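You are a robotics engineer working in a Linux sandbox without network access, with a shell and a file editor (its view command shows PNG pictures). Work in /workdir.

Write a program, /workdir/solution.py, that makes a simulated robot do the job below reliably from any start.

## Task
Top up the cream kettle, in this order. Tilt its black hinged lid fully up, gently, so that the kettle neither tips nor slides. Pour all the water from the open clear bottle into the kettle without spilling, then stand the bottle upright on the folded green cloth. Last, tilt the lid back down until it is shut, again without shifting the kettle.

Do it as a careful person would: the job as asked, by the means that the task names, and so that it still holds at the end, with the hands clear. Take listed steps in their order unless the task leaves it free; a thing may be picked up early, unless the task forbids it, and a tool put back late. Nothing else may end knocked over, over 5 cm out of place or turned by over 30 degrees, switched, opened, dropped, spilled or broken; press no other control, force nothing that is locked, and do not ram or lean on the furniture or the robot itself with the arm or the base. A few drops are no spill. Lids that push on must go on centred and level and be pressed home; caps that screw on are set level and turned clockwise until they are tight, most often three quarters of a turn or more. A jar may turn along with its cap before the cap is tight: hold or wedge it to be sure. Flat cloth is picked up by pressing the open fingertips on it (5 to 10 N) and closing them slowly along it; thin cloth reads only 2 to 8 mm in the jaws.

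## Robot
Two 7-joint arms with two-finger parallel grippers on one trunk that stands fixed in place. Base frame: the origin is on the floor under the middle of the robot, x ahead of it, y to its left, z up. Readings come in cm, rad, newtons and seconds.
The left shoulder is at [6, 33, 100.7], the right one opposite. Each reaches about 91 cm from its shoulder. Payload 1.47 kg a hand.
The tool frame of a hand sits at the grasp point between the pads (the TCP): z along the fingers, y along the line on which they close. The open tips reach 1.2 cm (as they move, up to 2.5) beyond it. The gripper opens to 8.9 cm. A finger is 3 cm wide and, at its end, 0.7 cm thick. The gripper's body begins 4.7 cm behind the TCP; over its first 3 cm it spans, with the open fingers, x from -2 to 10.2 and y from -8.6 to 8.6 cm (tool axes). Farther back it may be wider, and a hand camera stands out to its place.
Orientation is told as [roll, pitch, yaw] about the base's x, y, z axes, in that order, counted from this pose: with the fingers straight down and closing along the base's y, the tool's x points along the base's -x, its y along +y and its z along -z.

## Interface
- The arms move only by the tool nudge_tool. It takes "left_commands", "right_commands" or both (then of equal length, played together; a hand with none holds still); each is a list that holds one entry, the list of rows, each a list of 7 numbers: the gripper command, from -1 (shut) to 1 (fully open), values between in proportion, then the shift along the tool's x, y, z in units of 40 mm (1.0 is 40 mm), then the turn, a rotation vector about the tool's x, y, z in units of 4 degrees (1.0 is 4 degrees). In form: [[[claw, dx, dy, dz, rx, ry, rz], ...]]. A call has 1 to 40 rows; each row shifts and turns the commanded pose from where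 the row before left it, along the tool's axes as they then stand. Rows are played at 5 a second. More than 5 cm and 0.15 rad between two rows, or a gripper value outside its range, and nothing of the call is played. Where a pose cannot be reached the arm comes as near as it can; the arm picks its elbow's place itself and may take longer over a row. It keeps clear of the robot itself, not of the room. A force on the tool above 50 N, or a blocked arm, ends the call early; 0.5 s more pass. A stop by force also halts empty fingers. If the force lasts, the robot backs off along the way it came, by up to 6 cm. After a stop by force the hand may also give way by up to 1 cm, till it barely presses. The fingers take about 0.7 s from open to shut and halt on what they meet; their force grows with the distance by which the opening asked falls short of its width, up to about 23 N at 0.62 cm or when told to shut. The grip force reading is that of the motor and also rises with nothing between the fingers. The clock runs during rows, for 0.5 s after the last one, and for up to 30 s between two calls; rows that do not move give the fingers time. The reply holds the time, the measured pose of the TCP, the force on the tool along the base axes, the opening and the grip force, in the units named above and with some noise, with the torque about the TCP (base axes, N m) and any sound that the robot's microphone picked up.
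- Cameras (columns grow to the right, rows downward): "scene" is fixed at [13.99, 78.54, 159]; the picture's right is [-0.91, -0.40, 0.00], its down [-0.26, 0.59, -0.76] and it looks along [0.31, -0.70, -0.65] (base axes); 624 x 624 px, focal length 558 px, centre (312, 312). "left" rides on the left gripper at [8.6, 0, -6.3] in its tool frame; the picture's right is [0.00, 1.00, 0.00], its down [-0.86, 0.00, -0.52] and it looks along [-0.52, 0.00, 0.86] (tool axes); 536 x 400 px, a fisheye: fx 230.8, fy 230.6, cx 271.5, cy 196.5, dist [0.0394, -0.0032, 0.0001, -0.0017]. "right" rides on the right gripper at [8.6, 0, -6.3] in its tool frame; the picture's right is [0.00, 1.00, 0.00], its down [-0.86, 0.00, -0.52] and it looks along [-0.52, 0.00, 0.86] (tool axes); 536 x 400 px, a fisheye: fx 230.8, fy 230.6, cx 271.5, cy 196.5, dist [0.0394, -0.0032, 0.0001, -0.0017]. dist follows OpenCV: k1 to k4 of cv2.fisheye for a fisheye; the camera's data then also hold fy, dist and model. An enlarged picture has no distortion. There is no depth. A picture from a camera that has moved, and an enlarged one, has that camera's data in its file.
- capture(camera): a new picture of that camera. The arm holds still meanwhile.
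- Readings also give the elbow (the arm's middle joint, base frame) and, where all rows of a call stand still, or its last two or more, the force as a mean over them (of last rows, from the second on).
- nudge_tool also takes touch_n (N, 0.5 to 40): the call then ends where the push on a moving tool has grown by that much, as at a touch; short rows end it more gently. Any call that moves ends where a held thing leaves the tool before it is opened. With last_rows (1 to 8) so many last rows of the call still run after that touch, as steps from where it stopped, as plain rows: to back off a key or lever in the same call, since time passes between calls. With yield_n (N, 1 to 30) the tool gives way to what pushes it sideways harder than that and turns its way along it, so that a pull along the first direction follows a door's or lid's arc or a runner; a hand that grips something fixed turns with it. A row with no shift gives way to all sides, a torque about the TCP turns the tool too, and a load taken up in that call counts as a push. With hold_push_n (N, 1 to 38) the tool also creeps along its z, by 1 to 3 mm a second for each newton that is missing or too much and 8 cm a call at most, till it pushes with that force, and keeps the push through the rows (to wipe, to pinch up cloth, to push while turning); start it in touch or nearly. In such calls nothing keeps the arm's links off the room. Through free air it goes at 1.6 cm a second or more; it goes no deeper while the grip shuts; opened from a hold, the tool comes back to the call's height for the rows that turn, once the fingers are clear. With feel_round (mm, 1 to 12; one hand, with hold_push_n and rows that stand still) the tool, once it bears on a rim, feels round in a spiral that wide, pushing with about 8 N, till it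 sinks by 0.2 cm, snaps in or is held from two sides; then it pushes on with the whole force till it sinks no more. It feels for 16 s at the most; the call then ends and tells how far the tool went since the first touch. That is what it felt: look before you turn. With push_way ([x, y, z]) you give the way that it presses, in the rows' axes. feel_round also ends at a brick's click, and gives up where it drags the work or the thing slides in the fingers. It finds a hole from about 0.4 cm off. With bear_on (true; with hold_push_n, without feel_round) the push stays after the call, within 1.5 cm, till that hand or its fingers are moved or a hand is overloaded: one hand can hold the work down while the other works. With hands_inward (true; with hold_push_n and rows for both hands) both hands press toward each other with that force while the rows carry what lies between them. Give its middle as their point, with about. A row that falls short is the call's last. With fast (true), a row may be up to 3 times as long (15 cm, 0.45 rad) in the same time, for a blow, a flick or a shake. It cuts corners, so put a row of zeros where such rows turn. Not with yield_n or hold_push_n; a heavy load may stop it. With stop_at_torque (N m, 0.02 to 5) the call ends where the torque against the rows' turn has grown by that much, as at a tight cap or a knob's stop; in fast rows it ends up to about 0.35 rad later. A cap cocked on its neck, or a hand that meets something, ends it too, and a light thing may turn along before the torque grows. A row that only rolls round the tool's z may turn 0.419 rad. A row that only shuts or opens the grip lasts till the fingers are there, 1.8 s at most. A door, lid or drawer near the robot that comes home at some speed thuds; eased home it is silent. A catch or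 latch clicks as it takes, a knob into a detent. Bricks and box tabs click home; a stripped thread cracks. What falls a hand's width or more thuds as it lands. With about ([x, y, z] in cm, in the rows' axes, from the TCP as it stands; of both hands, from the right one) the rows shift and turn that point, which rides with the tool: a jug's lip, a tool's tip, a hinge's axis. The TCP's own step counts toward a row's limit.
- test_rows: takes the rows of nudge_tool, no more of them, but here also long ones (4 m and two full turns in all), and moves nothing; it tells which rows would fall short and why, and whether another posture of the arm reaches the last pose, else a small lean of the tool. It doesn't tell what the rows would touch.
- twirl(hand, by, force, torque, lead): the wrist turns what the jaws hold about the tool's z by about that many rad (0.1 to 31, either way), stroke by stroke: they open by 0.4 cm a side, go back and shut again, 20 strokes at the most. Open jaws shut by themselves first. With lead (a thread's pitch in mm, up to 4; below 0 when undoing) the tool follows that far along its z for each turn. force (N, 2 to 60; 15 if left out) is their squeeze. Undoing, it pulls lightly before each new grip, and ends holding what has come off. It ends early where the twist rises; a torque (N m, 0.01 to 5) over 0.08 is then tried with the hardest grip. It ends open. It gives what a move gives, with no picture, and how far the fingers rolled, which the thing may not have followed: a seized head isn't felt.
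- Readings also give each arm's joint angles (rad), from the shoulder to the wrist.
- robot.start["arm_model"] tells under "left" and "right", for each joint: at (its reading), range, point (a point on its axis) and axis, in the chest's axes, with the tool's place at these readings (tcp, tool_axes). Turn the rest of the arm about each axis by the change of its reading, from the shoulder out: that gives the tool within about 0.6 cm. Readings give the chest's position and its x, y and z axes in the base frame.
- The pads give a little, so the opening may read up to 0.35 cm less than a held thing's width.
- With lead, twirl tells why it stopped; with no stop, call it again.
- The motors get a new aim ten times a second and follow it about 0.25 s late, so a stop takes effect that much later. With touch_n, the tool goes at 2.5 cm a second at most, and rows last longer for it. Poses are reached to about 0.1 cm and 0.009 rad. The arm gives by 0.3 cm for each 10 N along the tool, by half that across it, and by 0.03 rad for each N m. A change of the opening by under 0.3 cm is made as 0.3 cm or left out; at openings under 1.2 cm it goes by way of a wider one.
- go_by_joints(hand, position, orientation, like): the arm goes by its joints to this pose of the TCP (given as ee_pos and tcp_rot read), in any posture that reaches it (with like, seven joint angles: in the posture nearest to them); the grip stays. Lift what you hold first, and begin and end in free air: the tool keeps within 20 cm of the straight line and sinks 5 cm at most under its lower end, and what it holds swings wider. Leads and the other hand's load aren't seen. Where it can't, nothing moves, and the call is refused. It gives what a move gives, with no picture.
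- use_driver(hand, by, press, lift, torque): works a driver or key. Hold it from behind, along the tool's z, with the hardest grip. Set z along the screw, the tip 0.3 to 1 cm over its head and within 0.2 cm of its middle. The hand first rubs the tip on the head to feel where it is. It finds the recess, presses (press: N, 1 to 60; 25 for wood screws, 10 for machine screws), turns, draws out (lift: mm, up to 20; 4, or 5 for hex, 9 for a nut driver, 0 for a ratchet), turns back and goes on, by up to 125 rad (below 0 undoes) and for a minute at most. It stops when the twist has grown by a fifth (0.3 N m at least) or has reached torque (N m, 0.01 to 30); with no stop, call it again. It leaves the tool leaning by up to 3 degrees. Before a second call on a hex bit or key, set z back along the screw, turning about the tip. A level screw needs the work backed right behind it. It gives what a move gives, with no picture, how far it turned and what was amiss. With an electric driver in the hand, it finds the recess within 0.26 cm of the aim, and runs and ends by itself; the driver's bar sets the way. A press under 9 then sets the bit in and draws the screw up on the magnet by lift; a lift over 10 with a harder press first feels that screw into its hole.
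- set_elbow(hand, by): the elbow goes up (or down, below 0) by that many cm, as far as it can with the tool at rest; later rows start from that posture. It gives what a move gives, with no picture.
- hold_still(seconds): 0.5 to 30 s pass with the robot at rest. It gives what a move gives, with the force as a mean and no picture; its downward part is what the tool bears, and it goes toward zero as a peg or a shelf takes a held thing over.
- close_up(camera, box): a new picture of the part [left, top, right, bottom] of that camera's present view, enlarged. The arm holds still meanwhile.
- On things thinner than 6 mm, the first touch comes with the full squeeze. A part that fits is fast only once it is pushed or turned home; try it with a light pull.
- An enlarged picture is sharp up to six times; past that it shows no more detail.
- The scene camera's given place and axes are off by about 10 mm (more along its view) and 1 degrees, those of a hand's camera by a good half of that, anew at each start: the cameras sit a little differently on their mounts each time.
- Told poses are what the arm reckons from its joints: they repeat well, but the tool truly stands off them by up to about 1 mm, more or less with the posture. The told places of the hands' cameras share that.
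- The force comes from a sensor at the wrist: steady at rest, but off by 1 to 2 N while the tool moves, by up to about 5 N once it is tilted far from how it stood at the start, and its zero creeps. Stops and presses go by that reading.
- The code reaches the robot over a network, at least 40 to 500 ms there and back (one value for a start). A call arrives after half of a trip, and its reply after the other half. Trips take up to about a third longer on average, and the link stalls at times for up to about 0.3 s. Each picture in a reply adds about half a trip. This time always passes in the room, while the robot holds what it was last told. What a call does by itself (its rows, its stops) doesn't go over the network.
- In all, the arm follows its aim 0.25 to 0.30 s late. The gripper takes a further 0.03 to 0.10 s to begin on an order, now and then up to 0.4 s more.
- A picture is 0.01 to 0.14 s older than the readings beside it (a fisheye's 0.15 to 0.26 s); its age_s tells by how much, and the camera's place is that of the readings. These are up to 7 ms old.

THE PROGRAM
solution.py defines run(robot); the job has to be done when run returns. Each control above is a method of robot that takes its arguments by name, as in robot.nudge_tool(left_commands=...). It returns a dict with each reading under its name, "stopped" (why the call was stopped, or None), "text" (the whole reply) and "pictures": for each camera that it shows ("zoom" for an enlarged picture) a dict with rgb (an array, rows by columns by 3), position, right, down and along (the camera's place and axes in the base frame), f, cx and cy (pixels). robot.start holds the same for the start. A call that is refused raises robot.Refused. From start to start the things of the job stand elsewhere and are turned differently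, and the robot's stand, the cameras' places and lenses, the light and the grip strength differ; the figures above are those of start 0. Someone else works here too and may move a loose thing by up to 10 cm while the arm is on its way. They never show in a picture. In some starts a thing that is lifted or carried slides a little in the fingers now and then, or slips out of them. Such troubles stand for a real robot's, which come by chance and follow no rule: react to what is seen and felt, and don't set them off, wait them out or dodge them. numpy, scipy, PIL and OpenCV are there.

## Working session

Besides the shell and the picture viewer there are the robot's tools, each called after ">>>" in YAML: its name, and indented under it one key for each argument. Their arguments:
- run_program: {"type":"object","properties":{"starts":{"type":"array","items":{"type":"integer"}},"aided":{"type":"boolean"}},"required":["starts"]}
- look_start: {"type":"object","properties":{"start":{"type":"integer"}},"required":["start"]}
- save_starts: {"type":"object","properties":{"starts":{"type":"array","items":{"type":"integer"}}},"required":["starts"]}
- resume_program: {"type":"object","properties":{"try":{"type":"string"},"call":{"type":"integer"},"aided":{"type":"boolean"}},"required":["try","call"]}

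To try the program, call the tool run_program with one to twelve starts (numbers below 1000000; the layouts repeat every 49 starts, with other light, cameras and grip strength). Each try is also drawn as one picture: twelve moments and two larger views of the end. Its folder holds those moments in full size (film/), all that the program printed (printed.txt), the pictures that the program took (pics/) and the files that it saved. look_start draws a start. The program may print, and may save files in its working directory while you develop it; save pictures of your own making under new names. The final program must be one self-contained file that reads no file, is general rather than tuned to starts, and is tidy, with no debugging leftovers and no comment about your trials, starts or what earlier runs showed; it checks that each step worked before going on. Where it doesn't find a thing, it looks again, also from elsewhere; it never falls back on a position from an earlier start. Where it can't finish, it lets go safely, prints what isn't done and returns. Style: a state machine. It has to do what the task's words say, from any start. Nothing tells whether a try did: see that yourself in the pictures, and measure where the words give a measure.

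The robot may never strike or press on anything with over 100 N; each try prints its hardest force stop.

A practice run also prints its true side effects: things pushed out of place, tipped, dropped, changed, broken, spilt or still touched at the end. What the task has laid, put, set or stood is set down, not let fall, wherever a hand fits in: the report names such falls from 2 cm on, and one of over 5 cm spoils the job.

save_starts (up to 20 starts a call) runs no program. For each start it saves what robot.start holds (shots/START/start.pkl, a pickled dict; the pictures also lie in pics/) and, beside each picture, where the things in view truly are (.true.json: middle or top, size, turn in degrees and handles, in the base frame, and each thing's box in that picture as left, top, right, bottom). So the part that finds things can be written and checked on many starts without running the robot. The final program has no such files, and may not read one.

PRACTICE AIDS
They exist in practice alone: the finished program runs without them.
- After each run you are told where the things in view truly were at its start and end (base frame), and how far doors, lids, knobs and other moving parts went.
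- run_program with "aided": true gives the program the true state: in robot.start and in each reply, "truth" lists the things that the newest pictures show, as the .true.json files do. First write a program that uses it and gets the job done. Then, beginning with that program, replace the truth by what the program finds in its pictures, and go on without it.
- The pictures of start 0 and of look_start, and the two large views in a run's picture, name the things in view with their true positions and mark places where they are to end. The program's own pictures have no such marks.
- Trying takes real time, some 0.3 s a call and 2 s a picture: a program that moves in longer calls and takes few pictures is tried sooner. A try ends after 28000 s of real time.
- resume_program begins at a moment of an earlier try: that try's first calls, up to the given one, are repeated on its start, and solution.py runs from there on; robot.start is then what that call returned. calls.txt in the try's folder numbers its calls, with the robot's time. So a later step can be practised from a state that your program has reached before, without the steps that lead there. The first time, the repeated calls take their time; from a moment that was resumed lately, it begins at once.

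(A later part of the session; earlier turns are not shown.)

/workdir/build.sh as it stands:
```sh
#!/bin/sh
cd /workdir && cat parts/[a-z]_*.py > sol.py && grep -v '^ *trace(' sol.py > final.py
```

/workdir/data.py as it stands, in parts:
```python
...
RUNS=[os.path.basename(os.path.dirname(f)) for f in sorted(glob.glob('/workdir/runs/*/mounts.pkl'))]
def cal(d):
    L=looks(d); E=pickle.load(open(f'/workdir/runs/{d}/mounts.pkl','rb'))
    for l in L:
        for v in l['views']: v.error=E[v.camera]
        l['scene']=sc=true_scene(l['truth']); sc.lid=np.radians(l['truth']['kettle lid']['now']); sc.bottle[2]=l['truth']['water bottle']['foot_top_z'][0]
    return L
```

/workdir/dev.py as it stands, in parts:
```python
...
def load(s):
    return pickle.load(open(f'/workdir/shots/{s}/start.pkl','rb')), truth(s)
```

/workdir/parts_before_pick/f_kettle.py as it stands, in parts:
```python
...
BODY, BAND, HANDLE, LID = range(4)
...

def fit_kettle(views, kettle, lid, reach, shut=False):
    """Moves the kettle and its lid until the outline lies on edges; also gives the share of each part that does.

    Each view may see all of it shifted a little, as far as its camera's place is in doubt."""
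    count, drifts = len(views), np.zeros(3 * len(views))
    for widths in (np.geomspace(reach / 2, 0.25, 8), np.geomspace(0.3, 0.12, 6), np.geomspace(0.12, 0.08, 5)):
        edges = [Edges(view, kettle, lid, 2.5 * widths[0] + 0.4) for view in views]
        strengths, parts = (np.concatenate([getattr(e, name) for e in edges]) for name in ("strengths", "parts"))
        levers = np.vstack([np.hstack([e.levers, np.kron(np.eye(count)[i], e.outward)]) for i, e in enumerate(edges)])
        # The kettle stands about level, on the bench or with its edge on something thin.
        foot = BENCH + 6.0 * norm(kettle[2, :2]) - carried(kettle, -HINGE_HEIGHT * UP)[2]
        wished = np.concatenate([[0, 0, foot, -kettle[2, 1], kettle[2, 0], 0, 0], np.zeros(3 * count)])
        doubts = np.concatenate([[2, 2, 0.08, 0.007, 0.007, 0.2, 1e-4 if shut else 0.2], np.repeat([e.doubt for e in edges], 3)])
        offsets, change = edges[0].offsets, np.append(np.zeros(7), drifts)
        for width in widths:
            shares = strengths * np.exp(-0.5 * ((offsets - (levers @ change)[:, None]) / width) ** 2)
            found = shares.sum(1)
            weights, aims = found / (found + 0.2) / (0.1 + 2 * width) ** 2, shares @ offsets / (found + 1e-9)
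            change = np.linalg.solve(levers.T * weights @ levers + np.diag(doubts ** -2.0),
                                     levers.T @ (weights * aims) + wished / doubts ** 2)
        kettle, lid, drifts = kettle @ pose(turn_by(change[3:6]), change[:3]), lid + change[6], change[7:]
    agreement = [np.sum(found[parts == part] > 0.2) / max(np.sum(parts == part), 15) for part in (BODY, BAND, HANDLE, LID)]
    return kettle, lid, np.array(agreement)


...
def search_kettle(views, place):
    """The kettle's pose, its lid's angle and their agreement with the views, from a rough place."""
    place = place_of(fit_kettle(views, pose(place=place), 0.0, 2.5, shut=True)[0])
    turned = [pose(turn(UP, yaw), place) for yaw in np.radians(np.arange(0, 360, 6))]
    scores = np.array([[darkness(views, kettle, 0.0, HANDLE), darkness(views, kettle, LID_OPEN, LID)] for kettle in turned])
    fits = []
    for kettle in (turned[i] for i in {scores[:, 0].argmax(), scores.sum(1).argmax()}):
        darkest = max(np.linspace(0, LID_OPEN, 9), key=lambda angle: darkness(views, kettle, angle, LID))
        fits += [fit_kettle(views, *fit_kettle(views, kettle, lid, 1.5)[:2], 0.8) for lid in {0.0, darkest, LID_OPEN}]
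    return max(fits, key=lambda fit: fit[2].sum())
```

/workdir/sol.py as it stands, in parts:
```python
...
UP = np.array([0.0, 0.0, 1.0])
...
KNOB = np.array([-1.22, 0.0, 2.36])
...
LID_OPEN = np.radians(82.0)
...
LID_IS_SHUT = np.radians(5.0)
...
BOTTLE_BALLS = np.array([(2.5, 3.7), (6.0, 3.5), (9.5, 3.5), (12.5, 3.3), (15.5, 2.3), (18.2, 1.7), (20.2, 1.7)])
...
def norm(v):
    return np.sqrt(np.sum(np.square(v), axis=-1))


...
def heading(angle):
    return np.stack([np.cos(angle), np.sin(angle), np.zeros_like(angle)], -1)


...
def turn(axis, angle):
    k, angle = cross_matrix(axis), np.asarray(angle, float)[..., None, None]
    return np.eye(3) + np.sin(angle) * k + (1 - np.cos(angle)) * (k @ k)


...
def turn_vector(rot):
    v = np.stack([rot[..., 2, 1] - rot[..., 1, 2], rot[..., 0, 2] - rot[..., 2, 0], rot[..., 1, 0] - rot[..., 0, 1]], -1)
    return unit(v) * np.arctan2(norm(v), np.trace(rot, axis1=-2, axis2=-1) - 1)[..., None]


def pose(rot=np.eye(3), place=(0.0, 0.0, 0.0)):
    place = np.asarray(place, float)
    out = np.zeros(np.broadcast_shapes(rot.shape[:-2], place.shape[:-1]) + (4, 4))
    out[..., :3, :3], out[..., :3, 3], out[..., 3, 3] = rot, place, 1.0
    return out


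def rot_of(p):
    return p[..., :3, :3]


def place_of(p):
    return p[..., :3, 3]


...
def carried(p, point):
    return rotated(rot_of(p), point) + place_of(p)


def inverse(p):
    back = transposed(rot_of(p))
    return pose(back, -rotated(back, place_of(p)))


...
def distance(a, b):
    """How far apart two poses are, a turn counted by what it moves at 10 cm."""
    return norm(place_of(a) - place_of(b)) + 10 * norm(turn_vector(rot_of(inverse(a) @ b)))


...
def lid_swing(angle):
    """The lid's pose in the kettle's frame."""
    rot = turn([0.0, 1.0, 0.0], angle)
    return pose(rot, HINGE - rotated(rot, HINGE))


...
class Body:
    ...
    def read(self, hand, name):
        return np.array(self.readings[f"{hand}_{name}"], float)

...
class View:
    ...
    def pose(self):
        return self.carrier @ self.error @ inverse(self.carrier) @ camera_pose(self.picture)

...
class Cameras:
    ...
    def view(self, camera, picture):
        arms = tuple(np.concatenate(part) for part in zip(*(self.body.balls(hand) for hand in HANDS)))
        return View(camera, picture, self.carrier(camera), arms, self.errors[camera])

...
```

```bash
cd /workdir; cat parts/g_things.py; cat aided.py; cat tk5.py; cat ka.py; cat summ.py; ls runs
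```

```text
# ------------------------------------------------------------------------------------------------
# Finding the bottle by the yellow ring on its neck, and the cloth by its green
# ------------------------------------------------------------------------------------------------

def yellowness(view):
    red, green, blue = np.moveaxis(view.smooth, -1, 0)
    return (np.minimum(red, 1.3 * green) - blue - np.maximum(green - red, 0)) / (red + blue + 30)


def greenness(view):
    red, green, blue = np.moveaxis(view.smooth, -1, 0)
    return (green - np.maximum(red, blue)) / (green + 15)


def ring_places(views, heights, count):
    """The places at which the views most agree on a small yellow spot."""
    grid = np.concatenate([level_grid(BENCH_FRONT, 96.0, 0.5, height) for height in heights])
    scores = np.zeros(grid.shape[:2])
    for view in views:
        yellow, covered = view.sample(yellowness(view), grid)
        yellow = np.maximum(yellow, np.median(yellow))
        spot = cv2.GaussianBlur(yellow, (0, 0), 1.5) - cv2.GaussianBlur(yellow, (0, 0), 4.0)
        scores += covered * np.tanh(spot / 0.03)
    return best_places(scores, grid, count, 3.0)


def sight_ring(view, neck, reach):
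    """The direction in which the view shows the ring within reach of the pose neck; None if it shows none."""
    ahead = unit(place_of(neck) - view.eye)
    across = unit(np.cross(ahead, [0.3, 0.5, 0.8]))
    axes, step = np.array([across, np.cross(ahead, across)]), 0.07
    offsets = np.arange(-reach - 3, reach + 3, step)
    plane = place_of(neck) + np.stack(np.meshgrid(offsets, offsets), -1) @ axes
    yellow, covered = view.sample(yellowness(view), plane)
    template = np.zeros((71, 71), np.float32)
    for point in rotated(rot_of(neck), CIRCLE * RING_RADIUS):
        column, row = np.round(axes @ point / step).astype(int) + 35
        template[row, column] += 1.0 if point @ ahead < 0.3 else 0.5
    template = cv2.GaussianBlur(template, (0, 0), 0.17 / step)
    yellow = (np.maximum(yellow - np.median(yellow), 0) * covered).astype(np.float32)
    likeness = cv2.matchTemplate(yellow, template, cv2.TM_CCOEFF_NORMED)
    strength = cv2.matchTemplate(yellow, template / template.sum(), cv2.TM_CCORR)
    row, column = np.unravel_index(np.argmax(likeness * np.minimum(strength, 0.1)), likeness.shape)
    if likeness[row, column] < 0.68 or strength[row, column] < 0.07:
        return None
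    return unit(plane[row + 35, column + 35] - view.eye)


def fit_ring(views, neck, reach, doubts):
    """The ring's middle, and how many views show it there; doubts tell how far off it may be along the axes of neck."""
    sightings = [(view.eye, sight_ring(view, neck, reach)) for view in views]
    sightings = [(eye, np.eye(3) - np.outer(sight, sight)) for eye, sight in sightings if sight is not None]
    belief = rot_of(neck) @ np.diag(np.power(doubts, -2.0)) @ rot_of(neck).T
    for count in range(len(sightings), 0, -1):
        fits = []
        for group in combinations(sightings, count):
            middle = np.linalg.solve(belief + sum(aside / 0.15 ** 2 for _, aside in group),
                                     belief @ place_of(neck) + sum(aside @ eye / 0.15 ** 2 for eye, aside in group))
            if max(norm(aside @ (middle - eye)) for eye, aside in group) < 0.55:
                fits.append(middle)
        if fits:
            return min(fits, key=lambda middle: norm(middle - place_of(neck))), count
    return place_of(neck), 0


def label_likeness(view, bottles):
    """How well the view shows the white label with its green lower edge for each pose of the bottle, from 0 to 1."""
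    toward, front = bearing(carried(inverse(bottles), view.eye)), np.linspace(-1.1, 1.1, 9)

    def shades(image, angles, radius, heights):
        around = heading(toward[:, None] + angles)[:, :, None] * radius + np.outer(heights, UP)
        values, covered = view.sample(image, carried(bottles[:, None], around.reshape(len(bottles), -1, 3)))
        return values.reshape(around.shape[:3]), covered.all(1)

    whiteness = np.log(view.smooth.min(-1) + 10)
    white, covered = shades(whiteness, front, BOTTLE_RADIUS, LABEL_WHITE)
    sides, beside = (shades(whiteness, [-np.pi / 2, np.pi / 2], BOTTLE_RADIUS + by, LABEL_WHITE)[0] for by in (-0.6, 0.6))
    edge = shades(whiteness, front, BOTTLE_RADIUS, LABEL_GREEN)[0].min(-1, keepdims=True)
    green = shades(greenness(view), front, BOTTLE_RADIUS, LABEL_GREEN)[0].max(-1, keepdims=True)
    signs = [np.tanh((white - edge) / 0.5), np.tanh(green / 0.2), 0.6 + 0.4 * np.tanh((sides - beside) / 0.3)]
    return np.prod([np.maximum(sign.mean((1, 2)), 0) for sign in signs], 0) * covered


def fit_fallen(views, ring):
    """The pose of a lying bottle whose ring is about there; None if the views show none."""
    def likeliest():
        bottles = lying(ring, np.radians(np.arange(0, 360, 1.5)))
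        likeness = np.array([label_likeness(view, bottles) for view in views])
        best = ndimage.gaussian_filter1d(likeness.sum(0), 1.5, mode="wrap").argmax()
        return bottles[best], likeness[:, best].max()

    for reach in (3.0, 1.5):
        ring, count = fit_ring(views, likeliest()[0] @ pose(place=RING_HEIGHT * UP), reach, (0.3, 3.0, 3.0))
    bottle, likeness = likeliest()
    trace("fallen", ring, count, likeness)
    return bottle if count and likeness > 0.3 and -0.7 < ring[2] - BOTTLE_RADIUS - BENCH < CLOTH_THICKNESS + 1.5 else None


def find_cloth(views, expected=None):
    """The middle of the cloth's top, and the share of the cloth that was seen; in doubt, it lies where it is expected."""
    step = 0.5
    grid = level_grid(BENCH_FRONT - 10, 100.0, step, BENCH + CLOTH_THICKNESS / 2)
    votes = []
    for view in views:
        green, covered = view.sample(greenness(view), grid)
        votes.append(np.tanh((green - 0.22) / 0.06) * (covered & ~view.hidden(grid)))
    green = np.clip(2 * np.maximum(votes, 0).sum(0) + np.minimum(votes, 0).sum(0), -1, 1).astype(np.float32)
    around, scores = np.stack(np.meshgrid(*[np.arange(-30, 31) * step] * 2, [0.0]), -1)[:, :, 0], []
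    for yaw in np.radians(np.arange(0, 90, 9)):
        beyond = np.abs(around @ turn(UP, yaw)).max(-1) - CLOTH_SIDE / 2
        scores.append(cv2.filter2D(green, -1, ((beyond < 0) - 0.6 * ((beyond > 0) & (beyond < 2.5))).astype(np.float32)))
    scores = np.max(scores, 0) - (0.0 if expected is None else 40.0 * np.minimum(norm(grid - expected), 6.0))
    middle = best_places(scores, grid, 1, 0.0)[0]
    return middle + CLOTH_THICKNESS / 2 * UP, np.mean(green[norm(grid - middle) < CLOTH_SIDE / 2] > 0.3)


class Eyes:
    """Looks for the things of the job; raises Trouble where one is not to be seen."""

    def __init__(self, cameras):
        self.cameras = cameras

    def calibrate(self, views):
        self.cameras.errors, agreeing = mount_errors(views)
        if min(agreeing[hand] for hand in HANDS) < 60:
            raise Trouble("the cameras' pictures of the bench do not agree")

    def everything(self, bottle):
        views = [self.cameras.wide(camera) for camera in CAMERAS]
        scene = Scene(*self.seek_kettle(views), cloth=self.seek_cloth(views))
        return self.seek_bottle(views, scene) if bottle else scene

    def kettle_views(self, place):
        return self.cameras.all_close(place - 4.0 * UP, 18.0)

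    def seek_kettle(self, views):
        for place in kettle_places(views):
            close = self.kettle_views(place)
            kettle, lid, agreement = search_kettle(close, place)
            if agreement.mean() > 0.6 and agreement[HANDLE] > 0.45 and agreement[LID] > 0.35:
                return fit_kettle(close, kettle, 0.0, 0.6, shut=True)[:2] if lid < LID_IS_SHUT else (kettle, lid)
        raise Trouble("the kettle is not to be seen")

    def seek_bottle(self, views, scene):
        for place in ring_places(views, BENCH + RING_HEIGHT + np.array([0.0, CLOTH_THICKNESS]), 5):
            ring, count = fit_ring(self.cameras.all_close(place, 8.0), pose(place=place), 3.0, (5.0, 5.0, 5.0))
            if count >= 2 and -0.7 < ring[2] - RING_HEIGHT - BENCH < CLOTH_THICKNESS + 0.8:
                return replace(scene, bottle=ring - RING_HEIGHT * UP)
        for place in ring_places(views, [BENCH + BOTTLE_RADIUS], 8):
            fallen = fit_fallen(self.cameras.all_close(place, 17.0), place)
            if fallen is not None:
                return replace(scene, fallen=fallen)
        raise Trouble("the bottle is not to be seen")

    def seek_cloth(self, views):
        middle, share = find_cloth(views)
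        if share < 0.5:
            raise Trouble("the cloth is not to be seen")
        return middle

    def kettle(self, scene):
        views = self.kettle_views(place_of(scene.kettle))
        shut = scene.lid < LID_IS_SHUT
        kettle, lid, agreement = fit_kettle(views, scene.kettle, scene.lid, 1.2, shut)
        if agreement.mean() < 0.5 or agreement[LID] < 0.35 and not shut:
            raise Trouble("the kettle or its lid is no longer as it was")
        return replace(scene, kettle=kettle, lid=lid)

    def bottle(self, scene):
        neck = pose(place=scene.bottle + RING_HEIGHT * UP)
        views = self.cameras.all_close(place_of(neck), 8.0)
        ring, count = fit_ring(views, neck, 3.0, (1.0, 1.0, 0.2))
        if count == 0 and sum(not view.hidden(place_of(neck)) for view in views) > 0:
            raise Trouble("the bottle is no longer where it was")
        return replace(scene, bottle=ring - RING_HEIGHT * UP)

    def fallen(self, scene):
        ring = carried(scene.fallen, RING_HEIGHT * UP)
        fallen = fit_fallen(self.cameras.all_close(ring, 17.0), ring)
        if fallen is None:
            raise Trouble("the bottle no longer lies where it lay")
        return replace(scene, fallen=fallen)

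    def cloth(self, scene):
        """Hand and bottle may cover most of the cloth; then nothing new is learnt of it."""
        middle, share = find_cloth([self.cameras.wide(camera) for camera in CAMERAS], scene.cloth)
        return replace(scene, cloth=middle) if share > 0.5 else scene

    def grip(self, tool, grip):
        """The tool's pose in the frame of the bottle that it holds, which may have slid and turned between the pads.

        A slide counts only if it is more than the cameras that show it can be wrong by."""
        neck = tool @ inverse(grip) @ pose(place=RING_HEIGHT * UP)
        ring, count = fit_ring(self.cameras.all_close(place_of(neck), 8.0), neck, 3.5, (0.5, 0.5, 0.5))
        slide = carried(inverse(neck), ring) * [1.0, 0.0, 1.0]
        if norm(slide) < (0.5 if count > 1 else 1.0):
            return grip
        lean = pose(turn([0.0, 1.0, 0.0], 0.35 * slide[0] / (RING_HEIGHT - grip[2, 3])), slide)
        return pose(place=RING_HEIGHT * UP) @ inverse(lean) @ pose(place=-RING_HEIGHT * UP) @ grip
"""Development harness: logging robot and logging eyes (the program itself never sees the truth)."""
import pickle, numpy as np, cv2, traceback
import sol
from sol import *
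from dev import true_scene
D=np.degrees; OUT=[]; JOB=[]
def say(*a):
    if not OUT: OUT.append(open('trace.txt','w'))
    print(*a,file=OUT[0],flush=True)
class Log:
    def __init__(s,robot): s.r=robot; s.start=robot.start; s.Refused=robot.Refused; s.log=[]; s.truth={}; s.note(robot.start); s.looks=[]
    def note(s,rep):
        now={t['name']:t for t in rep.get('truth',[])}
        for n,t in now.items():
            if n in s.truth and n in('kettle','folded cleaning cloth','water bottle') and norm(np.array(t['centre'])-s.truth[n]['centre'])>0.45 and not (n=='water bottle' and JOB and JOB[0].hold): say('   [truth]',JOB[0].body.readings['time_s'],n,'moved',s.truth[n]['centre'],'->',t['centre'],t.get('tilt'))
        s.truth.update(now)
    def __getattr__(s,n):
        f=getattr(s.r,n)
        def g(**k):
            try: rep=f(**k)
            except s.Refused as e: say('   [refused]',n,str(e)[:100]); raise
            s.note(rep); s.log.append((n,k,{a:b for a,b in rep.items() if a not in('pictures',)})); return rep
        return g
    def save(s): pickle.dump(s.log,open('log.pkl','wb')); pickle.dump(s.looks,open('looks.pkl','wb'))
def pack(v): return dict(camera=v.camera,carrier=v.carrier,arms=v.arms,error=v.error,picture=dict(v.picture,rgb=cv2.imencode('.png',np.ascontiguousarray(v.picture['rgb']))[1]))
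def unpack(d): return View(d['camera'],dict(d['picture'],rgb=cv2.imdecode(d['picture']['rgb'],1)),d['carrier'],d['arms'],d['error'])
TAKEN=[]
class LogCameras(Cameras):
    def wide(s,c): v=super().wide(c); TAKEN.append(v); return v
    def close(s,*a):
        v=super().close(*a)
        if v and not (TAKEN and TAKEN[-1] is v): TAKEN.append(v)
        return v
def logged(name):
    def g(s,*a,**k):
        TAKEN.clear(); r=s.cameras.body.robot; res=None; msg=''
        try:
            res=getattr(Eyes,name)(s,*a,**k); return res
        except Trouble as t: msg='TROUBLE '+str(t); raise
        finally:
            r.looks.append(dict(kind=name,views=[pack(v) for v in (a[0] if name=='calibrate' else TAKEN)],truth=dict(r.truth),time=JOB[0].body.readings['time_s'],args=None if name=='calibrate' else a,result=res))
            if name=='calibrate': pickle.dump(s.cameras.errors,open('mounts.pkl','wb'))
            try: msg+=errors(name,res,a,r.truth) if r.truth and res is not None else ''
            except KeyError as e: msg+=f'no truth {e}'
            say('    eye',len(r.looks)-1,name,msg)
    return g
def errors(name,res,a,T):
    sc=true_scene(T); t=T['water bottle']; sc.bottle[2]=t['foot_top_z'][0]; out=[]
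    if name=='grip':
        b=a[-2]@inverse(res); return f"{fmt(rotated(rot_of(b).T,carried(b,BOTTLE_HEIGHT/2*UP)-t['centre']))} tilt {D(np.arccos(min(1,b[2,2]))):.0f}/{t['tilt']} grip {fmt(place_of(res))}"
    if name in('everything','kettle'): out.append(f"K{fmt(carried(res.kettle@lid_swing(res.lid),KNOB)-T['kettle lid']['handles'][0])} yaw{D(turn_vector(rot_of(inverse(sc.kettle)@res.kettle)))[2]:.1f} lid{D(res.lid):.1f}/{T['kettle lid']['now']}")
    if name in('everything','bottle') and res.bottle is not None: out.append('B'+fmt(res.bottle-sc.bottle))
    if name in('everything','fallen') and res.fallen is not None: out.append(f"F{fmt(carried(res.fallen,BOTTLE_HEIGHT/2*UP)-t['centre'])} head {D(bearing(res.fallen[:3,2])):.0f}/{t['yaw']} tilt {t['tilt']}")
    if name in('everything','cloth'): out.append('C'+fmt(res.cloth-sc.cloth))
    return ' '.join(out)
LogEyes=type('LogEyes',(Eyes,),{n:logged(n) for n in('calibrate','everything','kettle','bottle','cloth','grip','fallen')})
def fmt(x):
    if isinstance(x,dict): return '{'+' '.join(f'{k}:{fmt(v)}' for k,v in x.items() if k in('hand','score','spin','lean','slip','facing','veer','wary','pour','draw'))+'}'
    if isinstance(x,str) or x is None: return str(x)
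    return np.array2string(np.round(x,2),suppress_small=True)
def trace(*a):
    t=JOB[0].body.robot.truth; extra=''
    if a[0]=='route' and np.abs(a[2]-a[3]).max()<0.15: return
    if a[0]=='swing' and t: extra=f"lid {t['kettle lid']['now']} {t['kettle']['centre']} {t['kettle']['yaw']} {t['kettle']['tilt']}"
    say('   ',*map(fmt,a),extra)
def both(*a):
    say(*a)
    if a[0].startswith(('  ','Could','The')): print(*a)
def run(robot):
    robot=Log(robot); sol.trace=trace; sol.print=both; sol.Eyes=LogEyes; sol.Cameras=LogCameras
    try:
        JOB.append(Job(robot)); JOB[0].run()
    finally: robot.save()

def resume(robot,mounts,stood_at,before=None):
    """Go on from a moment after the pouring."""
    robot=Log(robot); sol.trace=trace; sol.print=both; sol.Eyes=LogEyes; sol.Cameras=LogCameras
    import pickle
    r=robot.r; pics={}
    for c in CAMERAS: rep=r.capture(camera=c); pics[c]=rep['pictures'][c]
    class R:
        start=dict(r.start,pictures=pics); Refused=r.Refused
        def __getattr__(s,n): return getattr(r,n)
    robot.start=R.start
    try:
        JOB.append(Job(robot)); j=JOB[0]; j.cameras.errors=pickle.load(open(mounts,'rb')); j.surveyed=j.poured=True; j.stood_at=np.array(stood_at)
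        if before: before(j)
        j.survey=lambda: State.LOOK
        j.run()
    finally: robot.save()
from show import *
import sys
L=looks(sys.argv[1]); ims=[]; lab=[]
for i in map(int,sys.argv[2:]):
    l=L[i]; sc=true_scene(l['truth']); lid=np.radians(l['truth']['kettle lid']['now'])
    V=l['views'] if l['kind']=='kettle' else l['views'][3:6]
    k,a,ag=fit_kettle(V,sc.kettle,lid,1.2); print(i,l['kind'],'fit from truth',ag.round(2),round(ag.mean(),2),distance(k,sc.kettle).round(2),D(a).round(1))
    if l['kind']!='kettle': print('places',np.round(kettle_places(l['views'][:3]),0).tolist(),place_of(sc.kettle).round(0))
    for v in V:
        e=Edges(v,k,a,0.5); im=np.ascontiguousarray(v.picture['rgb'][...,::-1]).copy(); ok=(e.strengths*(np.abs(e.offsets)<0.2)).sum(1)>0.2
        print('   ',v.camera,[(int((e.parts==p).sum()),int(ok[e.parts==p].sum())) for p in range(4)])
        for p,o in zip(v.project(carried(k,e.points)),ok): cv2.circle(im,tuple(map(int,p)),2,(0,255,0) if o else (0,0,255),-1)
        ims.append(im); lab.append(f'{i} {v.camera}')
mont(ims,'view/a.png',3,1.0,lab)
from data import *
np.set_printoptions(suppress=True,precision=2,linewidth=200)
for d in RUNS:
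    if d[:3] not in sys.argv[1:]: continue
    for i,l in enumerate(cal(d)):
        if l['kind']=='kettle' and l.get('args'):
            sc=l['args'][0]; k,lid,a=fit_kettle(l['views'],sc.kettle,sc.lid,1.2,shut=sc.lid<LID_IS_SHUT)
            if a.mean()<0.75 or a[LID]<0.65:
                n=[np.bincount(Edges(v,k,lid,0.7).parts,minlength=4) for v in l['views']]
                print(d,i,a,a.mean().round(2),carried(k@lid_swing(lid),KNOB)-l['truth']['kettle lid']['handles'][0],round(D(lid)),[v.camera[0] for v in l['views']],*n)
import sys,glob,re,numpy as np
for f in sorted(glob.glob(f'/workdir/runs/{sys.argv[1]}_*/trace.txt')):
    T=open(f).read().split('\n'); print('==',f.split('/')[-2])
    num=lambda s:[float(x) for x in re.findall(r'-?\d+\.?\d*(?:e-?\d+)?',s)]
    sw=[num(l) for l in T if l.strip().startswith('swing')]
    if sw: print('  swing n',len(sw),'max push',max(round(np.linalg.norm(s[1:4]),1) for s in sw),'max given',max(round(np.linalg.norm(s[5:8]),2) for s in sw),'tilt',max(s[-1] for s in sw) if len(sw[0])>8 else '')
    K=[num(l[l.index('K['):])[:3] for l in T if 'kettle K[' in l]; B=[num(l[l.index('B['):])[:3] for l in T if 'bottle B[' in l]; G=[num(l[l.index('grip')+4:]) for l in T if ' grip [' in l]
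    if K and B and G: print('  K',np.abs(K).max(0),'B',np.abs(B).max(0),'G',np.abs(G)[:,:3].max(0),'tilt',max(abs(g[3]-g[4]) for g in G),'slid',np.ptp(np.array(G)[:,5:8],axis=0).round(1))
    for l in T:
        if re.match(r'  \S',l) or any(k in l for k in('[truth]','[refused]',' route ',' way {','down [')): print(l[:170])
004_start0
005_start9
006_start9
007_start28
008_start28
009_start28
010_start28
011_start28
012_start28
013_start28
014_start28
015_start28
016_start28
017_start28
018_start28
019_start28
020_start28
021_start28
022_start9
023_start0
023_start1
023_start28
023_start9
024_start1
024_start2
024_start21
024_start22
024_start3
024_start4
024_start40
024_start6
025_start0
026_start10
026_start11
026_start12
026_start13
026_start14
026_start5
026_start7
026_start8
027_start11
028_start15
028_start16
028_start17
028_start18
028_start19
028_start20
028_start23
028_start24
028_start25
028_start26
028_start27
028_start29
029_start79
029_start80
029_start81
029_start82
029_start83
029_start84
029_start85
029_start86
030_start80
030_start84
031_start84
032_start65
032_start87
032_start88
032_start89
032_start90
032_start91
032_start92
032_start93
032_start94
032_start95
032_start96
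032_start97
033_start18
034_start18
035_start100
035_start101
035_start102
035_start103
035_start104
035_start141
```

```bash
cd /workdir; cat runs/035_start101/trace.txt | grep -v swing | cut -c1-200 | head -80; echo; grep -v swing runs/035_start102/trace.txt | cut -c1-200 | head -120
```

```text
plan {'kettle': {9, 3}, 'bottle': {5}, 'cloth': {1}}
0 s: survey the bench
    eye 0 calibrate 
49 s: see what is left to do
    eye 1 everything K[-0.03 -0.45  0.06] yaw0.1 lid-0.0/-0.0 B[ 0.01 -0.22  0.21] C[-0.5  0.2 -0.1]
49 s: tilt the lid up
    lid way {spin:2.05 lean:0.44 slip:0. score:1. hand:right} 
    eye 2 kettle K[-0.01 -0.22  0.09] yaw0.2 lid-0.0/-0.0
    eye 3 kettle K[ 0.   -0.21  0.11] yaw0.3 lid-0.0/-0.0
  INJECTED kettle 3
91 s: get clear
98 s: see what is left to do
    eye 4 everything K[-0.02 -0.41  0.05] yaw0.1 lid-0.0/-0.0 B[ 0.01 -0.22  0.21] C[-0.5  0.2 -0.1]
103 s: tilt the lid up
    lid way {spin:2. lean:0.45 slip:0. score:1. hand:right} 
    eye 5 kettle K[-0.03 -0.24  0.08] yaw0.1 lid-0.0/-0.0
    eye 6 kettle K[-0.01 -0.17  0.11] yaw0.3 lid-0.0/-0.0
    eye 7 kettle K[-0.03 -0.21  0.12] yaw0.3 lid-0.0/-0.0
184 s: see what is left to do
    eye 8 everything K[ 0.   -0.35 -0.04] yaw-0.5 lid82.3/82.0 B[ 0.03 -0.23  0.21] C[-0.5  0.2 -0.1]
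190 s: take the bottle
    take way {facing:-0.82 score:0.88 hand:left pour:{facing:-1.41 veer:1.91 wary:0.98 score:0.88 hand:left}} [-0.6  0.   9.3] 
    eye 9 bottle B[-0.02 -0.08  0.09]
    eye 10 bottle B[ 0.05 -0.13  0.1 ]
    eye 11 bottle B[ 0.03 -0.29  0.39]
    eye 12 bottle B[ 0.02 -0.3   0.46]
  INJECTED bottle 5
232 s: get clear
243 s: see what is left to do
    eye 13 everything K[ 0.   -0.38 -0.04] yaw-0.5 lid82.3/82.0 B[ 0.03 -0.25  0.18] C[-0.5  0.2 -0.1]
248 s: take the bottle
    take way {facing:-0.8 score:0.94 hand:left pour:{facing:-1.44 veer:1.89 wary:1. score:0.94 hand:left}} [-0.6  0.   9.3] 
    eye 14 bottle B[ 0.01 -0.05  0.07]
    eye 15 bottle B[ 0.04 -0.14  0.09]
    eye 16 bottle B[ 0.04 -0.26  0.39]
    eye 17 bottle B[ 0.04 -0.33  0.42]
    eye 18 bottle B[ 0.09 -0.24  0.36]
    eye 19 grip [ 0.21 -0.03  0.5 ] tilt 0/0 grip [-0.6  0.   9.3]
302 s: pour the water into the kettle
    eye 20 grip [ 0.18 -0.01  0.42] tilt 0/0 grip [-0.6  0.   9.3]
    eye 21 grip [0.22 0.05 0.44] tilt 0/0 grip [-0.6  0.   9.3]
    eye 22 kettle TROUBLE the kettle or its lid is no longer as it was
  the kettle or its lid is no longer as it was
308 s: get clear
310 s: see what is left to do
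    eye 23 everything TROUBLE the kettle is not to be seen
  the kettle is not to be seen
  the right camera can't get to its place
310 s: get clear
327 s: see what is left to do
    eye 24 everything TROUBLE the kettle is not to be seen
  the kettle is not to be seen
  the right camera can't get to its place
327 s: get clear
347 s: see what is left to do
    eye 25 everything TROUBLE the kettle is not to be seen
  the kettle is not to be seen
  the right camera can't get to its place
347 s: get clear
365 s: see what is left to do
    eye 26 everything TROUBLE the kettle is not to be seen
  the kettle is not to be seen
  the right camera can't get to its place
365 s: get clear
384 s: see what is left to do
    eye 27 everything TROUBLE the kettle is not to be seen
  the kettle is not to be seen
  the right camera can't get to its place
384 s: get clear
    eye 28 grip [ 0.2  -0.05  0.48] tilt 0/0 grip [-0.6  0.   9.3]
    stand way {facing:-0.82 score:1. hand:left} [66.64  5.37 76.42] 
    eye 29 grip [ 0.25 -0.01  0.5 ] tilt 0/0 grip [-0.6  0.   9.3]
  INJECTED cloth 1
Could not see what is left to do. Not done: pouring the water, standing the empty bottle on the cloth, shutting the lid.

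plan {'kettle': {8, 2}, 'bottle': {5}, 'cloth': {1}}
0 s: survey the bench
    eye 0 calibrate 
58 s: see what is left to do
    eye 1 everything K[-0.01  0.07  0.  ] yaw0.1 lid-0.0/-0.0 B[-0.2  -0.2   0.14] C[ 0.1  0.8 -0.1]
58 s: tilt the lid up
    lid way {spin:1.97 lean:1. slip:0. score:1. hand:right} 
    eye 2 kettle K[-0.09  0.15  0.03] yaw0.0 lid-0.0/-0.0
  INJECTED kettle 2
109 s: get clear
116 s: see what is left to do
    eye 3 everything K[0.   0.06 0.  ] yaw0.1 lid-0.0/-0.0 B[-0.2  -0.2   0.14] C[ 0.1  0.8 -0.1]
127 s: tilt the lid up
    lid way {spin:1.98 lean:1. slip:0. score:1. hand:right} 
    eye 4 kettle K[-0.08  0.16  0.03] yaw0.1 lid-0.0/-0.0
    eye 5 kettle K[-0.09  0.17  0.03] yaw0.0 lid-0.0/-0.0
    eye 6 kettle K[-0.06  0.17  0.02] yaw0.1 lid-0.0/-0.0
236 s: see what is left to do
    eye 7 everything K[ 0.09  0.02 -0.1 ] yaw-0.3 lid81.2/82.0 B[-0.16 -0.23  0.12] C[-0.4  0.8 -0.1]
243 s: take the bottle
    take way {facing:0.39 score:0.9 hand:left pour:{facing:-0.9 veer:1.61 wary:0.13 score:0.9 hand:left}} [-0.6  0.   9.3] 
    eye 8 bottle B[-0.12 -0.21  0.14]
    eye 9 bottle B[-0.1  -0.22  0.19]
    eye 10 bottle B[-0.2  -0.32  0.25]
    eye 11 bottle B[-0.26 -0.28  0.28]
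  INJECTED bottle 5
307 s: get clear
319 s: see what is left to do
    eye 12 everything K[ 0.09 -0.02 -0.1 ] yaw-0.2 lid81.2/82.0 B[-0.16 -0.23  0.12] C[ 0.1  0.8 -0.1]
331 s: take the bottle
    take way {facing:0.34 score:0.93 hand:left pour:{facing:-0.88 veer:1.57 wary:0.05 score:0.93 hand:left}} [-0.6  0.   9.3] 
    eye 13 bottle B[-0.16 -0.2   0.16]
    eye 14 bottle B[-0.08 -0.19  0.21]
    eye 15 bottle B[-0.21 -0.32  0.25]
    eye 16 bottle B[-0.19 -0.26  0.27]
    eye 17 bottle B[-0.27 -0.54  0.37]
    eye 18 grip [-0.27  0.04  0.3 ] tilt 0/0 grip [-0.6  0.   9.3]
408 s: pour the water into the kettle
    eye 19 grip [-0.13  0.    0.4 ] tilt 0/0 grip [-0.6  0.   9.3]
    eye 20 grip [-0.1   0.07  0.35] tilt 0/0 grip [-0.6  0.   9.3]
    eye 21 kettle K[-0.01 -0.08 -0.06] yaw-0.2 lid79.1/82.0
    eye 22 grip [-0.11  0.13  0.44] tilt 31/31 grip [-0.6  0.   9.3]
    eye 23 kettle K[ 0.14 -0.07 -0.05] yaw-0.1 lid79.7/82.0
    eye 24 grip [-0.09  0.08  0.45] tilt 58/57 grip [-0.6  0.   9.3]
  INJECTED kettle 8
434 s: get clear
442 s: see what is left to do
    eye 25 everything TROUBLE the kettle is not to be seen
  the kettle is not to be seen
  the right camera can't get to its place
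442 s: get clear
465 s: see what is left to do
    eye 26 everything K[-0.01 -0.07 -0.06] yaw-0.2 lid79.0/82.0 C[ 0.1  3.8 -0.1]
465 s: pour the water into the kettle
    eye 27 grip [0.04 0.1  0.46] tilt 0/1 grip [-0.6  0.   9.3]
    eye 28 grip [ 0.05 -0.03  0.44] tilt 0/1 grip [-0.6  0.   9.3]
    eye 29 kettle K[ 0.01 -0.05 -0.06] yaw-0.3 lid79.2/82.0
    eye 30 grip [0.02 0.05 0.46] tilt 32/32 grip [-0.6  0.   9.3]
    eye 31 kettle K[ 0.16 -0.04 -0.05] yaw-0.1 lid80.0/82.0
    eye 32 grip [-0.06  0.01  0.15] tilt 57/57 grip [-0.41  0.    9.86]
    eye 33 kettle K[ 0.13 -0.05 -0.02] yaw0.1 lid79.1/82.0
    eye 34 grip [-0.07  0.01  0.28] tilt 119/119 grip [-0.41  0.    9.86]
538 s: stand the bottle down
  INJECTED drop
549 s: get clear
556 s: see what is left to do
    fallen [57.   0.  79.2] 0 0.07 
    fallen [ 86.5 -54.5  79.2] 0 0.05 
    fallen [ 87.  -62.   79.2] 0 0.09 
    fallen [79.  67.5 79.2] 0 0. 
    fallen [ 90.  -49.   79.2] 0 0.08 
    fallen [ 87.  -57.5  79.2] 0 0.05 
    fallen [52.  69.5 79.2] 0 0. 
    fallen [59.  49.5 79.2] 0 0.21 
    eye 35 everything TROUBLE the bottle is not to be seen
  the bottle is not to be seen
    fallen [57.   0.  79.2] 0 0.06 
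    fallen [ 86.5 -54.   79.2] 0 0.05 
    fallen [ 87.  -57.   79.2] 0 0.04 
    fallen [ 90.5 -49.   79.2] 0 0.08 
    fallen [ 89.5 -52.   79.2] 0 0.08 
    fallen [68.5 48.  79.2] 0 0.14 
    fallen [ 59.5 -14.   79.2] 0 0.06 
    fallen [58.5 51.5 79.2] 0 0.14 
    eye 36 everything TROUBLE the bottle is not to be seen
  the bottle is not to be seen
    fallen [58.  -1.  79.2] 0 0.06 
    fallen [ 87.  -54.   79.2] 0 0.05 
    fallen [ 90.  -52.5  79.2] 0 0.06 
    fallen [ 51.5 -61.5  79.2] 0 0.02 
    fallen [ 87.5 -59.   79.2] 0 0.05 
    fallen [79.5 38.  79.2] 0 0.16 
    fallen [ 57.5 -16.   79.2] 0 0.04 
    fallen [59.5 18.  79.2] 0 0.12 
    eye 37 everything TROUBLE the bottle is not to be seen
  the bottle is not to be seen
    fallen [ 88.  -52.   79.2] 0 0.07 
    fallen [57.   0.  79.2] 0 0.07 
    fallen [ 91.  -51.5  79.2] 0 0.04 
    fallen [ 86.5 -55.   79.2] 0 0.06 
    fallen [60.  17.5 79.2] 0 0.21 
    fallen [ 87.  -58.   79.2] 0 0.05 
    fallen [52.  69.5 79.2] 0 0. 
    fallen [58.5 52.5 79.2] 0 0.08 
    eye 38 everything TROUBLE the bottle is not to be seen
  the bottle is not to be seen
    fallen [57.   1.  79.2] 0 0.07 
    fallen [ 89.5 -51.   79.2] 0 0.08 
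    fallen [ 86.5 -52.   79.2] 0 0.08 
    fallen [ 86.5 -55.   79.2] 0 0.06 
    fallen [59.5 17.5 79.2] 0 0.17 
    fallen [ 87.5 -58.   79.2] 0 0.07 
    fallen [64.  25.5 79.2] 0 0.12 
    fallen [59.5 49.5 79.2] 0 0.11 
    eye 39 everything TROUBLE the bottle is not to be seen
  the bottle is not to be seen
  not everything was found
734 s: get clear
734 s: see what is left to do
    fallen [57.   0.  79.2] 0 0.06 
```

```bash
cd /workdir; cat data.py show.py dev.py t.py tl.py; nproc; free -g
```

```text
from show import *
import os
RUNS=[os.path.basename(os.path.dirname(f)) for f in sorted(glob.glob('/workdir/runs/*/mounts.pkl'))]
def cal(d):
    L=looks(d); E=pickle.load(open(f'/workdir/runs/{d}/mounts.pkl','rb'))
    for l in L:
        for v in l['views']: v.error=E[v.camera]
        l['scene']=sc=true_scene(l['truth']); sc.lid=np.radians(l['truth']['kettle lid']['now']); sc.bottle[2]=l['truth']['water bottle']['foot_top_z'][0]
    return L
from aided import *; from mont import mont; import sys,glob
def looks(n): 
    n=str(n); L=pickle.load(open((glob.glob(f'/workdir/runs/{int(n):03d}_*/looks.pkl')[0] if n.isdigit() else f'/workdir/runs/{n}/looks.pkl'),'rb'))
    for l in L: l['views']=[unpack(v) for v in l['views']]
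    return L
if __name__=='__main__':
    L=looks(sys.argv[1]); print([(i,l['kind'][:4]) for i,l in enumerate(L)])
    V=[(i,v) for i in map(int,sys.argv[3:]) for v in L[i]['views']]
    mont([v.picture['rgb'][...,::-1] for i,v in V],'view/a.png',int(3/float(sys.argv[2])),float(sys.argv[2]),[f'{i} {v.camera}' for i,v in V])
import pickle, json, numpy as np
import sol
from sol import *
from tab import truth
def true_scene(T):
    k=T['kettle']; l=T['kettle lid']; yaw=np.arctan2(l['axis'][1],l['axis'][0])-np.pi/2
    R=turn(UP,yaw); K=pose(R,np.array(l['pivot'])-R@HINGE)
    b=T['water bottle']; c=T['folded cleaning cloth']
    return Scene(kettle=K,bottle=np.array(b['centre'][:2]+[BENCH]),cloth=np.array(c['centre'][:2]+[BENCH+2.1]))
def load(s):
    return pickle.load(open(f'/workdir/shots/{s}/start.pkl','rb')), truth(s)
from dev import *
import time,sys
D=np.degrees
for s in list(map(int,sys.argv[2:]) if sys.argv[2:] else range(49))[int(sys.argv[1])::2]:
    d,T=load(s); sc=true_scene(T); rng=np.random.default_rng(0); t=time.time(); A={h:Arm(h,d) for h in HANDS}
    w=best_of(plan_lid(A[h],sc,rng,slip) for slip in (0,1.2) for h in ('right','left'))
    out=f"lid {w['hand'][0]} {w['score']:.2f} sp{D(wrap(w['spin'])):4.0f} ln{D(w['lean']):3.0f} sl{D(w['slip']):3.0f}" if w else 'lid -'
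    sc.lid=LID_OPEN
    w=best_of(plan_take_and_pour(A[h],bottle_grip(*g),v,sc,rng) for g in GRIPS for h in HANDS for v in ((-2,0),(0,2)))
    if w:
        y=w['pour']; c=plan_stand(A[w['hand']],sc.cloth,w['grip'],sc,rng,y['ready'])
        r=c and plan_route(A[w['hand']],y['ready'],c['first'],replace(sc,bottle=None),rng,inverse(w['grip'])) is not None
        out+=f" | {w['hand'][0]} {w['score']:.2f} h{w['grip'][2,3]} tf{D(w['facing']):4.0f} f{D(y['facing']):4.0f} v{D(y['veer']):4.0f} w{y['wary']:.1f} set {c and round(c['score'],2)} {r} {y['ready'].round(1)}"
    print(f"{s:2d}",place_of(sc.kettle)[:2].round(0),f"{T['kettle']['yaw']:4.0f}",out,round(time.time()-t),flush=True)
from dev import *
import sys,time
np.set_printoptions(suppress=True,precision=2,linewidth=200)
rng=np.random.default_rng(int(sys.argv[1]))
for s in range(int(sys.argv[1]),49,2):
    d,T=load(s); sc=true_scene(T); out=[]; t=time.time()
    for rep in range(4):
        s2=replace(sc,bottle=sc.cloth) if rep%2 else sc
        s2=replace(s2,kettle=s2.kettle@pose(turn(UP,rng.normal(0,.012)),rng.normal(0,.2,3)*[1,1,.3]))
        w=best_of(plan_lid(Arm(h,d),s2,rng,slip) for slip in (0.0,1.2) for h in HANDS[::-1])
        out.append('NONE' if w is None else f"{w['hand'][0]}{w['score']:.2f}/{w['slip']:.1f}")
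    print(s,place_of(sc.kettle)[:2].round(0),round(np.degrees(bearing(sc.kettle[:3,0]))),*out,f'{(time.time()-t)/4:.0f}s',flush=True)
2
               total        used        free      shared  buff/cache   available
Mem:               3           0           3           0           0           3
Swap:              0           0           0
```

```bash
cd /workdir; python3 - <<'E'
import re
p='parts/f_kettle.py'; s=open(p).read()
s=s.replace('''def fit_kettle(views, kettle, lid, reach, shut=False):
    """Moves the kettle and its lid until the outline lies on edges; also gives the share of each part that does.

    Each view may see all of it shifted a little, as far as its camera's place is in doubt."""''','''def fit_kettle(views, kettle, lid, reach, shut=False):
    """Moves the kettle and its lid until the outline lies on edges; also counts each part's points that do, and those in view.

    Each view may see all of it shifted a little, as far as its camera's place is in doubt."""''')
s=s.replace('''    agreement = [np.sum(found[parts == part] > 0.2) / max(np.sum(parts == part), 15) for part in (BODY, BAND, HANDLE, LID)]
    return kettle, lid, np.array(agreement)
''','''    return kettle, lid, np.bincount(parts, found > 0.2, 4), np.bincount(parts, minlength=4)
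''')
s=s.replace('''    return max(fits, key=lambda fit: fit[2].sum())''','''    fits = [(kettle, lid, matched / np.maximum(seen, 15)) for kettle, lid, matched, seen in fits]
    return max(fits, key=lambda fit: fit[2].sum())''')
open(p,'w').write(s)
E
./build.sh
cat > kb.py <<'E'
from data import *
np.set_printoptions(suppress=True,precision=2,linewidth=220)
rng=np.random.default_rng(0); out=[]
for d in RUNS[int(sys.argv[1])::2]:
    if d[:3] not in ('026','027','028','032','035'): continue
    L=cal(d); tool=grip=None
    for i,l in enumerate(L):
        if l['kind']=='kettle' and l.get('args'):
            held=L[i-1]['kind']=='grip'
            sc=l['args'][0]; V=l['views']
            if held: b=L[i-1]['args'][-2]@inverse(L[i-1]['result'])
            else: b=pose(place=l['scene'].bottle)
            balls=(carried(b,np.outer(BOTTLE_BALLS[:,0],UP)),BOTTLE_BALLS[:,1])
            V2=[replace(v,arms=tuple(np.concatenate(p) for p in zip(v.arms,balls))) for v in V]
            r=dict(d=d,i=i,held=held); shut=sc.lid<LID_IS_SHUT; T=l['scene']
            def err(k,lid): return np.r_[place_of(k)-place_of(T.kettle),D(turn_vector(rot_of(inverse(T.kettle)@k)))[2],D(lid-T.lid),norm(carried(k@lid_swing(lid),KNOB)-l['truth']['kettle lid']['handles'][0])]
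            for name,W in(('old',V),('new',V2)):
                k,lid,m,s=fit_kettle(W,sc.kettle,sc.lid,1.2,shut); r[name]=(m,s,err(k,lid),distance(k,sc.kettle))
            r['moved']=[]
            for dist in(2.5,4,8):
                k0=pose(rot_of(sc.kettle)@turn(UP,rng.normal(0,.1)),place_of(sc.kettle)+dist*heading(rng.uniform(0,6.3)))
                k,lid,m,s=fit_kettle(V2,k0,sc.lid,1.2,shut); r['moved'].append((m,s,err(k,lid),distance(k,k0)))
            k,lid,m,s=fit_kettle(V2,sc.kettle,LID_OPEN-sc.lid,1.2,not shut); r['flip']=(m,s,err(k,lid),distance(k,sc.kettle),shut,lid)
            out.append(r)
pickle.dump(out,open(f'kb{sys.argv[1]}.pkl','wb'))
E
export OMP_NUM_THREADS=1; time (python3 kb.py 0 & python3 kb.py 1; wait)
```

```text
real	4m32.765s
user	8m24.326s
sys	0m5.707s
```

```bash
cd /workdir; cat > kb2.py <<'E'
import pickle,numpy as np
np.set_printoptions(suppress=True,precision=2,linewidth=220)
R=sum((pickle.load(open(f'kb{i}.pkl','rb')) for i in(0,1)),[])
print(len(R))
def ag(m,s,u): return (m+u*np.maximum(15-s,0))/np.maximum(s,15)
for held in(False,True):
    Q=[r for r in R if r['held']==held]
    for n in('old','new'):
        E=np.array([r[n][2] for r in Q]); print(held,n,len(Q),'rms',np.sqrt((E**2).mean(0)),'max',np.abs(E).max(0),'dist',max(r[n][3] for r in Q).round(2))
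        for u in(0,.7,1):
            A=np.array([ag(*r[n][:2],u) for r in Q]); print('    u',u,'mean lowest',np.sort(A.mean(1))[:6],'lid lowest',np.sort(A[:,3])[:6])
        P=np.array([r[n][0].sum()/r[n][1].sum() for r in Q]); print('    pooled',np.sort(P)[:8],'seen',np.sort([r[n][1].sum() for r in Q])[:8])
for r in sorted(R,key=lambda r:ag(*r['new'][:2],0).mean())[:12]: print(r['d'],r['i'],r['held'],*r['new'])
for u in(0,.7,1):
    bad=[(r['d'],r['i'],j,*m) for r in R for j,m in enumerate(r['moved']) if ag(*m[:2],u).mean()>=0.5 and m[3]<1.5]
    print(u,'moved but unnoticed',len(bad),'of',3*len(R)); 
    for b in bad[:8]: print('    ',*b)
    bad=[(r['d'],r['i'],*r['flip']) for r in R if r['flip'][4] and ag(*r['flip'][:2],u).mean()>=0.5 and ag(*r['flip'][:2],u)[3]>=0.35 and r['flip'][5]>1.25]
    print(u,'fallen lid unnoticed',len(bad))
E
python3 kb2.py
```

```text
345
False old 217 rms [0.12 0.16 0.06 0.38 0.64 0.22] max [0.36 0.44 0.19 1.71 2.64 0.53] dist 0.65
    u 0 mean lowest [0.69 0.72 0.72 0.72 0.74 0.75] lid lowest [0.41 0.47 0.49 0.54 0.54 0.58]
    u 0.7 mean lowest [0.69 0.72 0.72 0.72 0.74 0.75] lid lowest [0.41 0.47 0.49 0.54 0.54 0.58]
    u 1 mean lowest [0.69 0.72 0.72 0.72 0.74 0.75] lid lowest [0.41 0.47 0.49 0.54 0.54 0.58]
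    pooled [0.69 0.71 0.72 0.72 0.72 0.73 0.73 0.73] seen [292 312 319 323 329 330 333 343]
False new 217 rms [0.12 0.16 0.06 0.38 0.64 0.22] max [0.36 0.44 0.19 1.71 2.64 0.53] dist 0.65
    u 0 mean lowest [0.72 0.72 0.72 0.73 0.73 0.74] lid lowest [0.41 0.47 0.49 0.54 0.54 0.58]
    u 0.7 mean lowest [0.72 0.72 0.74 0.75 0.76 0.76] lid lowest [0.41 0.47 0.49 0.54 0.54 0.58]
    u 1 mean lowest [0.72 0.72 0.74 0.75 0.76 0.76] lid lowest [0.41 0.47 0.49 0.54 0.54 0.58]
    pooled [0.71 0.72 0.72 0.72 0.73 0.73 0.74 0.74] seen [283 311 312 318 321 323 324 326]
True old 128 rms [0.13 0.21 0.06 0.35 1.01 0.25] max [0.31 0.58 0.14 1.73 2.93 0.68] dist 0.5
    u 0 mean lowest [0.37 0.54 0.6  0.63 0.63 0.64] lid lowest [0.46 0.5  0.5  0.51 0.54 0.54]
    u 0.7 mean lowest [0.54 0.59 0.6  0.63 0.63 0.64] lid lowest [0.46 0.5  0.5  0.51 0.54 0.54]
    u 1 mean lowest [0.54 0.6  0.63 0.63 0.64 0.69] lid lowest [0.46 0.5  0.5  0.51 0.54 0.54]
    pooled [0.54 0.57 0.59 0.6  0.6  0.63 0.68 0.71] seen [241 267 289 308 312 325 326 326]
True new 128 rms [0.14 0.21 0.06 0.34 1.1  0.26] max [0.44 0.58 0.13 1.5  4.16 0.7 ] dist 0.47
    u 0 mean lowest [0.46 0.58 0.63 0.63 0.64 0.65] lid lowest [0.43 0.51 0.52 0.52 0.52 0.57]
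    u 0.7 mean lowest [0.58 0.63 0.63 0.64 0.65 0.73] lid lowest [0.43 0.51 0.52 0.52 0.52 0.57]
    u 1 mean lowest [0.58 0.63 0.63 0.64 0.65 0.73] lid lowest [0.43 0.51 0.52 0.52 0.52 0.57]
    pooled [0.55 0.59 0.6  0.61 0.61 0.73 0.74 0.75] seen [149 245 257 276 277 282 293 300]
035_start101 22 True [70.  1.  1. 55.] [78  1  3 67] [-0.04 -0.47  0.    1.5  -2.06  0.7 ] 0.47122821262063463
035_start102 33 True [77. 22. 24. 62.] [113  30  50 145] [ 0.44  0.46 -0.04 -0.29 -4.16  0.22] 0.36872084856245035
035_start102 21 True [92. 41. 19. 83.] [126  43  57 162] [ 0.16  0.27 -0.07 -0.28 -3.22  0.1 ] 0.2452461969385502
035_start102 31 True [79. 39. 25. 71.] [129  43  50 137] [ 0.22  0.2  -0.02 -0.48 -2.97  0.19] 0.15791884893490918
035_start102 23 True [76. 38. 25. 72.] [129  40  50 139] [ 0.22  0.21 -0.02 -0.45 -2.97  0.18] 0.1476450147093489
035_start102 29 True [87. 41. 24. 85.] [126  43  57 163] [ 0.16  0.29 -0.07 -0.34 -3.17  0.09] 0.06570084248742997
032_start88 16 True [143.   0. 134. 156.] [156   0 141 191] [ 0.04 -0.13 -0.04 -0.34 -0.69  0.14] 0.08789455142019695
032_start88 18 True [ 81.   0. 133. 124.] [ 91   0 139 148] [ 0.13 -0.2  -0.01 -0.36 -0.43  0.18] 0.13905813980712894
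032_start90 16 True [ 72.   1.  71. 101.] [ 97   3  74 108] [ 0.12  0.01 -0.07 -0.22  0.41  0.22] 0.158862666522354
032_start88 14 True [103.   0. 132. 163.] [114   0 138 192] [ 0.13 -0.14 -0.04 -0.39 -1.    0.09] 0.1779259169513221
028_start19 22 True [148.   2. 115. 140.] [172   3 122 151] [-0.28 -0.21 -0.03  0.09 -0.69  0.37] 0.07425896513819923
032_start96 4 False [ 29.  23. 145.  95.] [ 90  27 159 119] [-0.25 -0.26  0.07 -1.71  0.    0.35] 0.029166053825055598
0 moved but unnoticed 0 of 1035
0 fallen lid unnoticed 1
0.7 moved but unnoticed 1 of 1035
     035_start101 22 0 [70.  0.  0. 32.] [103   0   1  82] [-1.96 -2.29 -0.03 -5.7  13.61  1.2 ] 1.2530985241891561
0.7 fallen lid unnoticed 1
1 moved but unnoticed 1 of 1035
     035_start101 22 0 [70.  0.  0. 32.] [103   0   1  82] [-1.96 -2.29 -0.03 -5.7  13.61  1.2 ] 1.2530985241891561
1 fallen lid unnoticed 1
```

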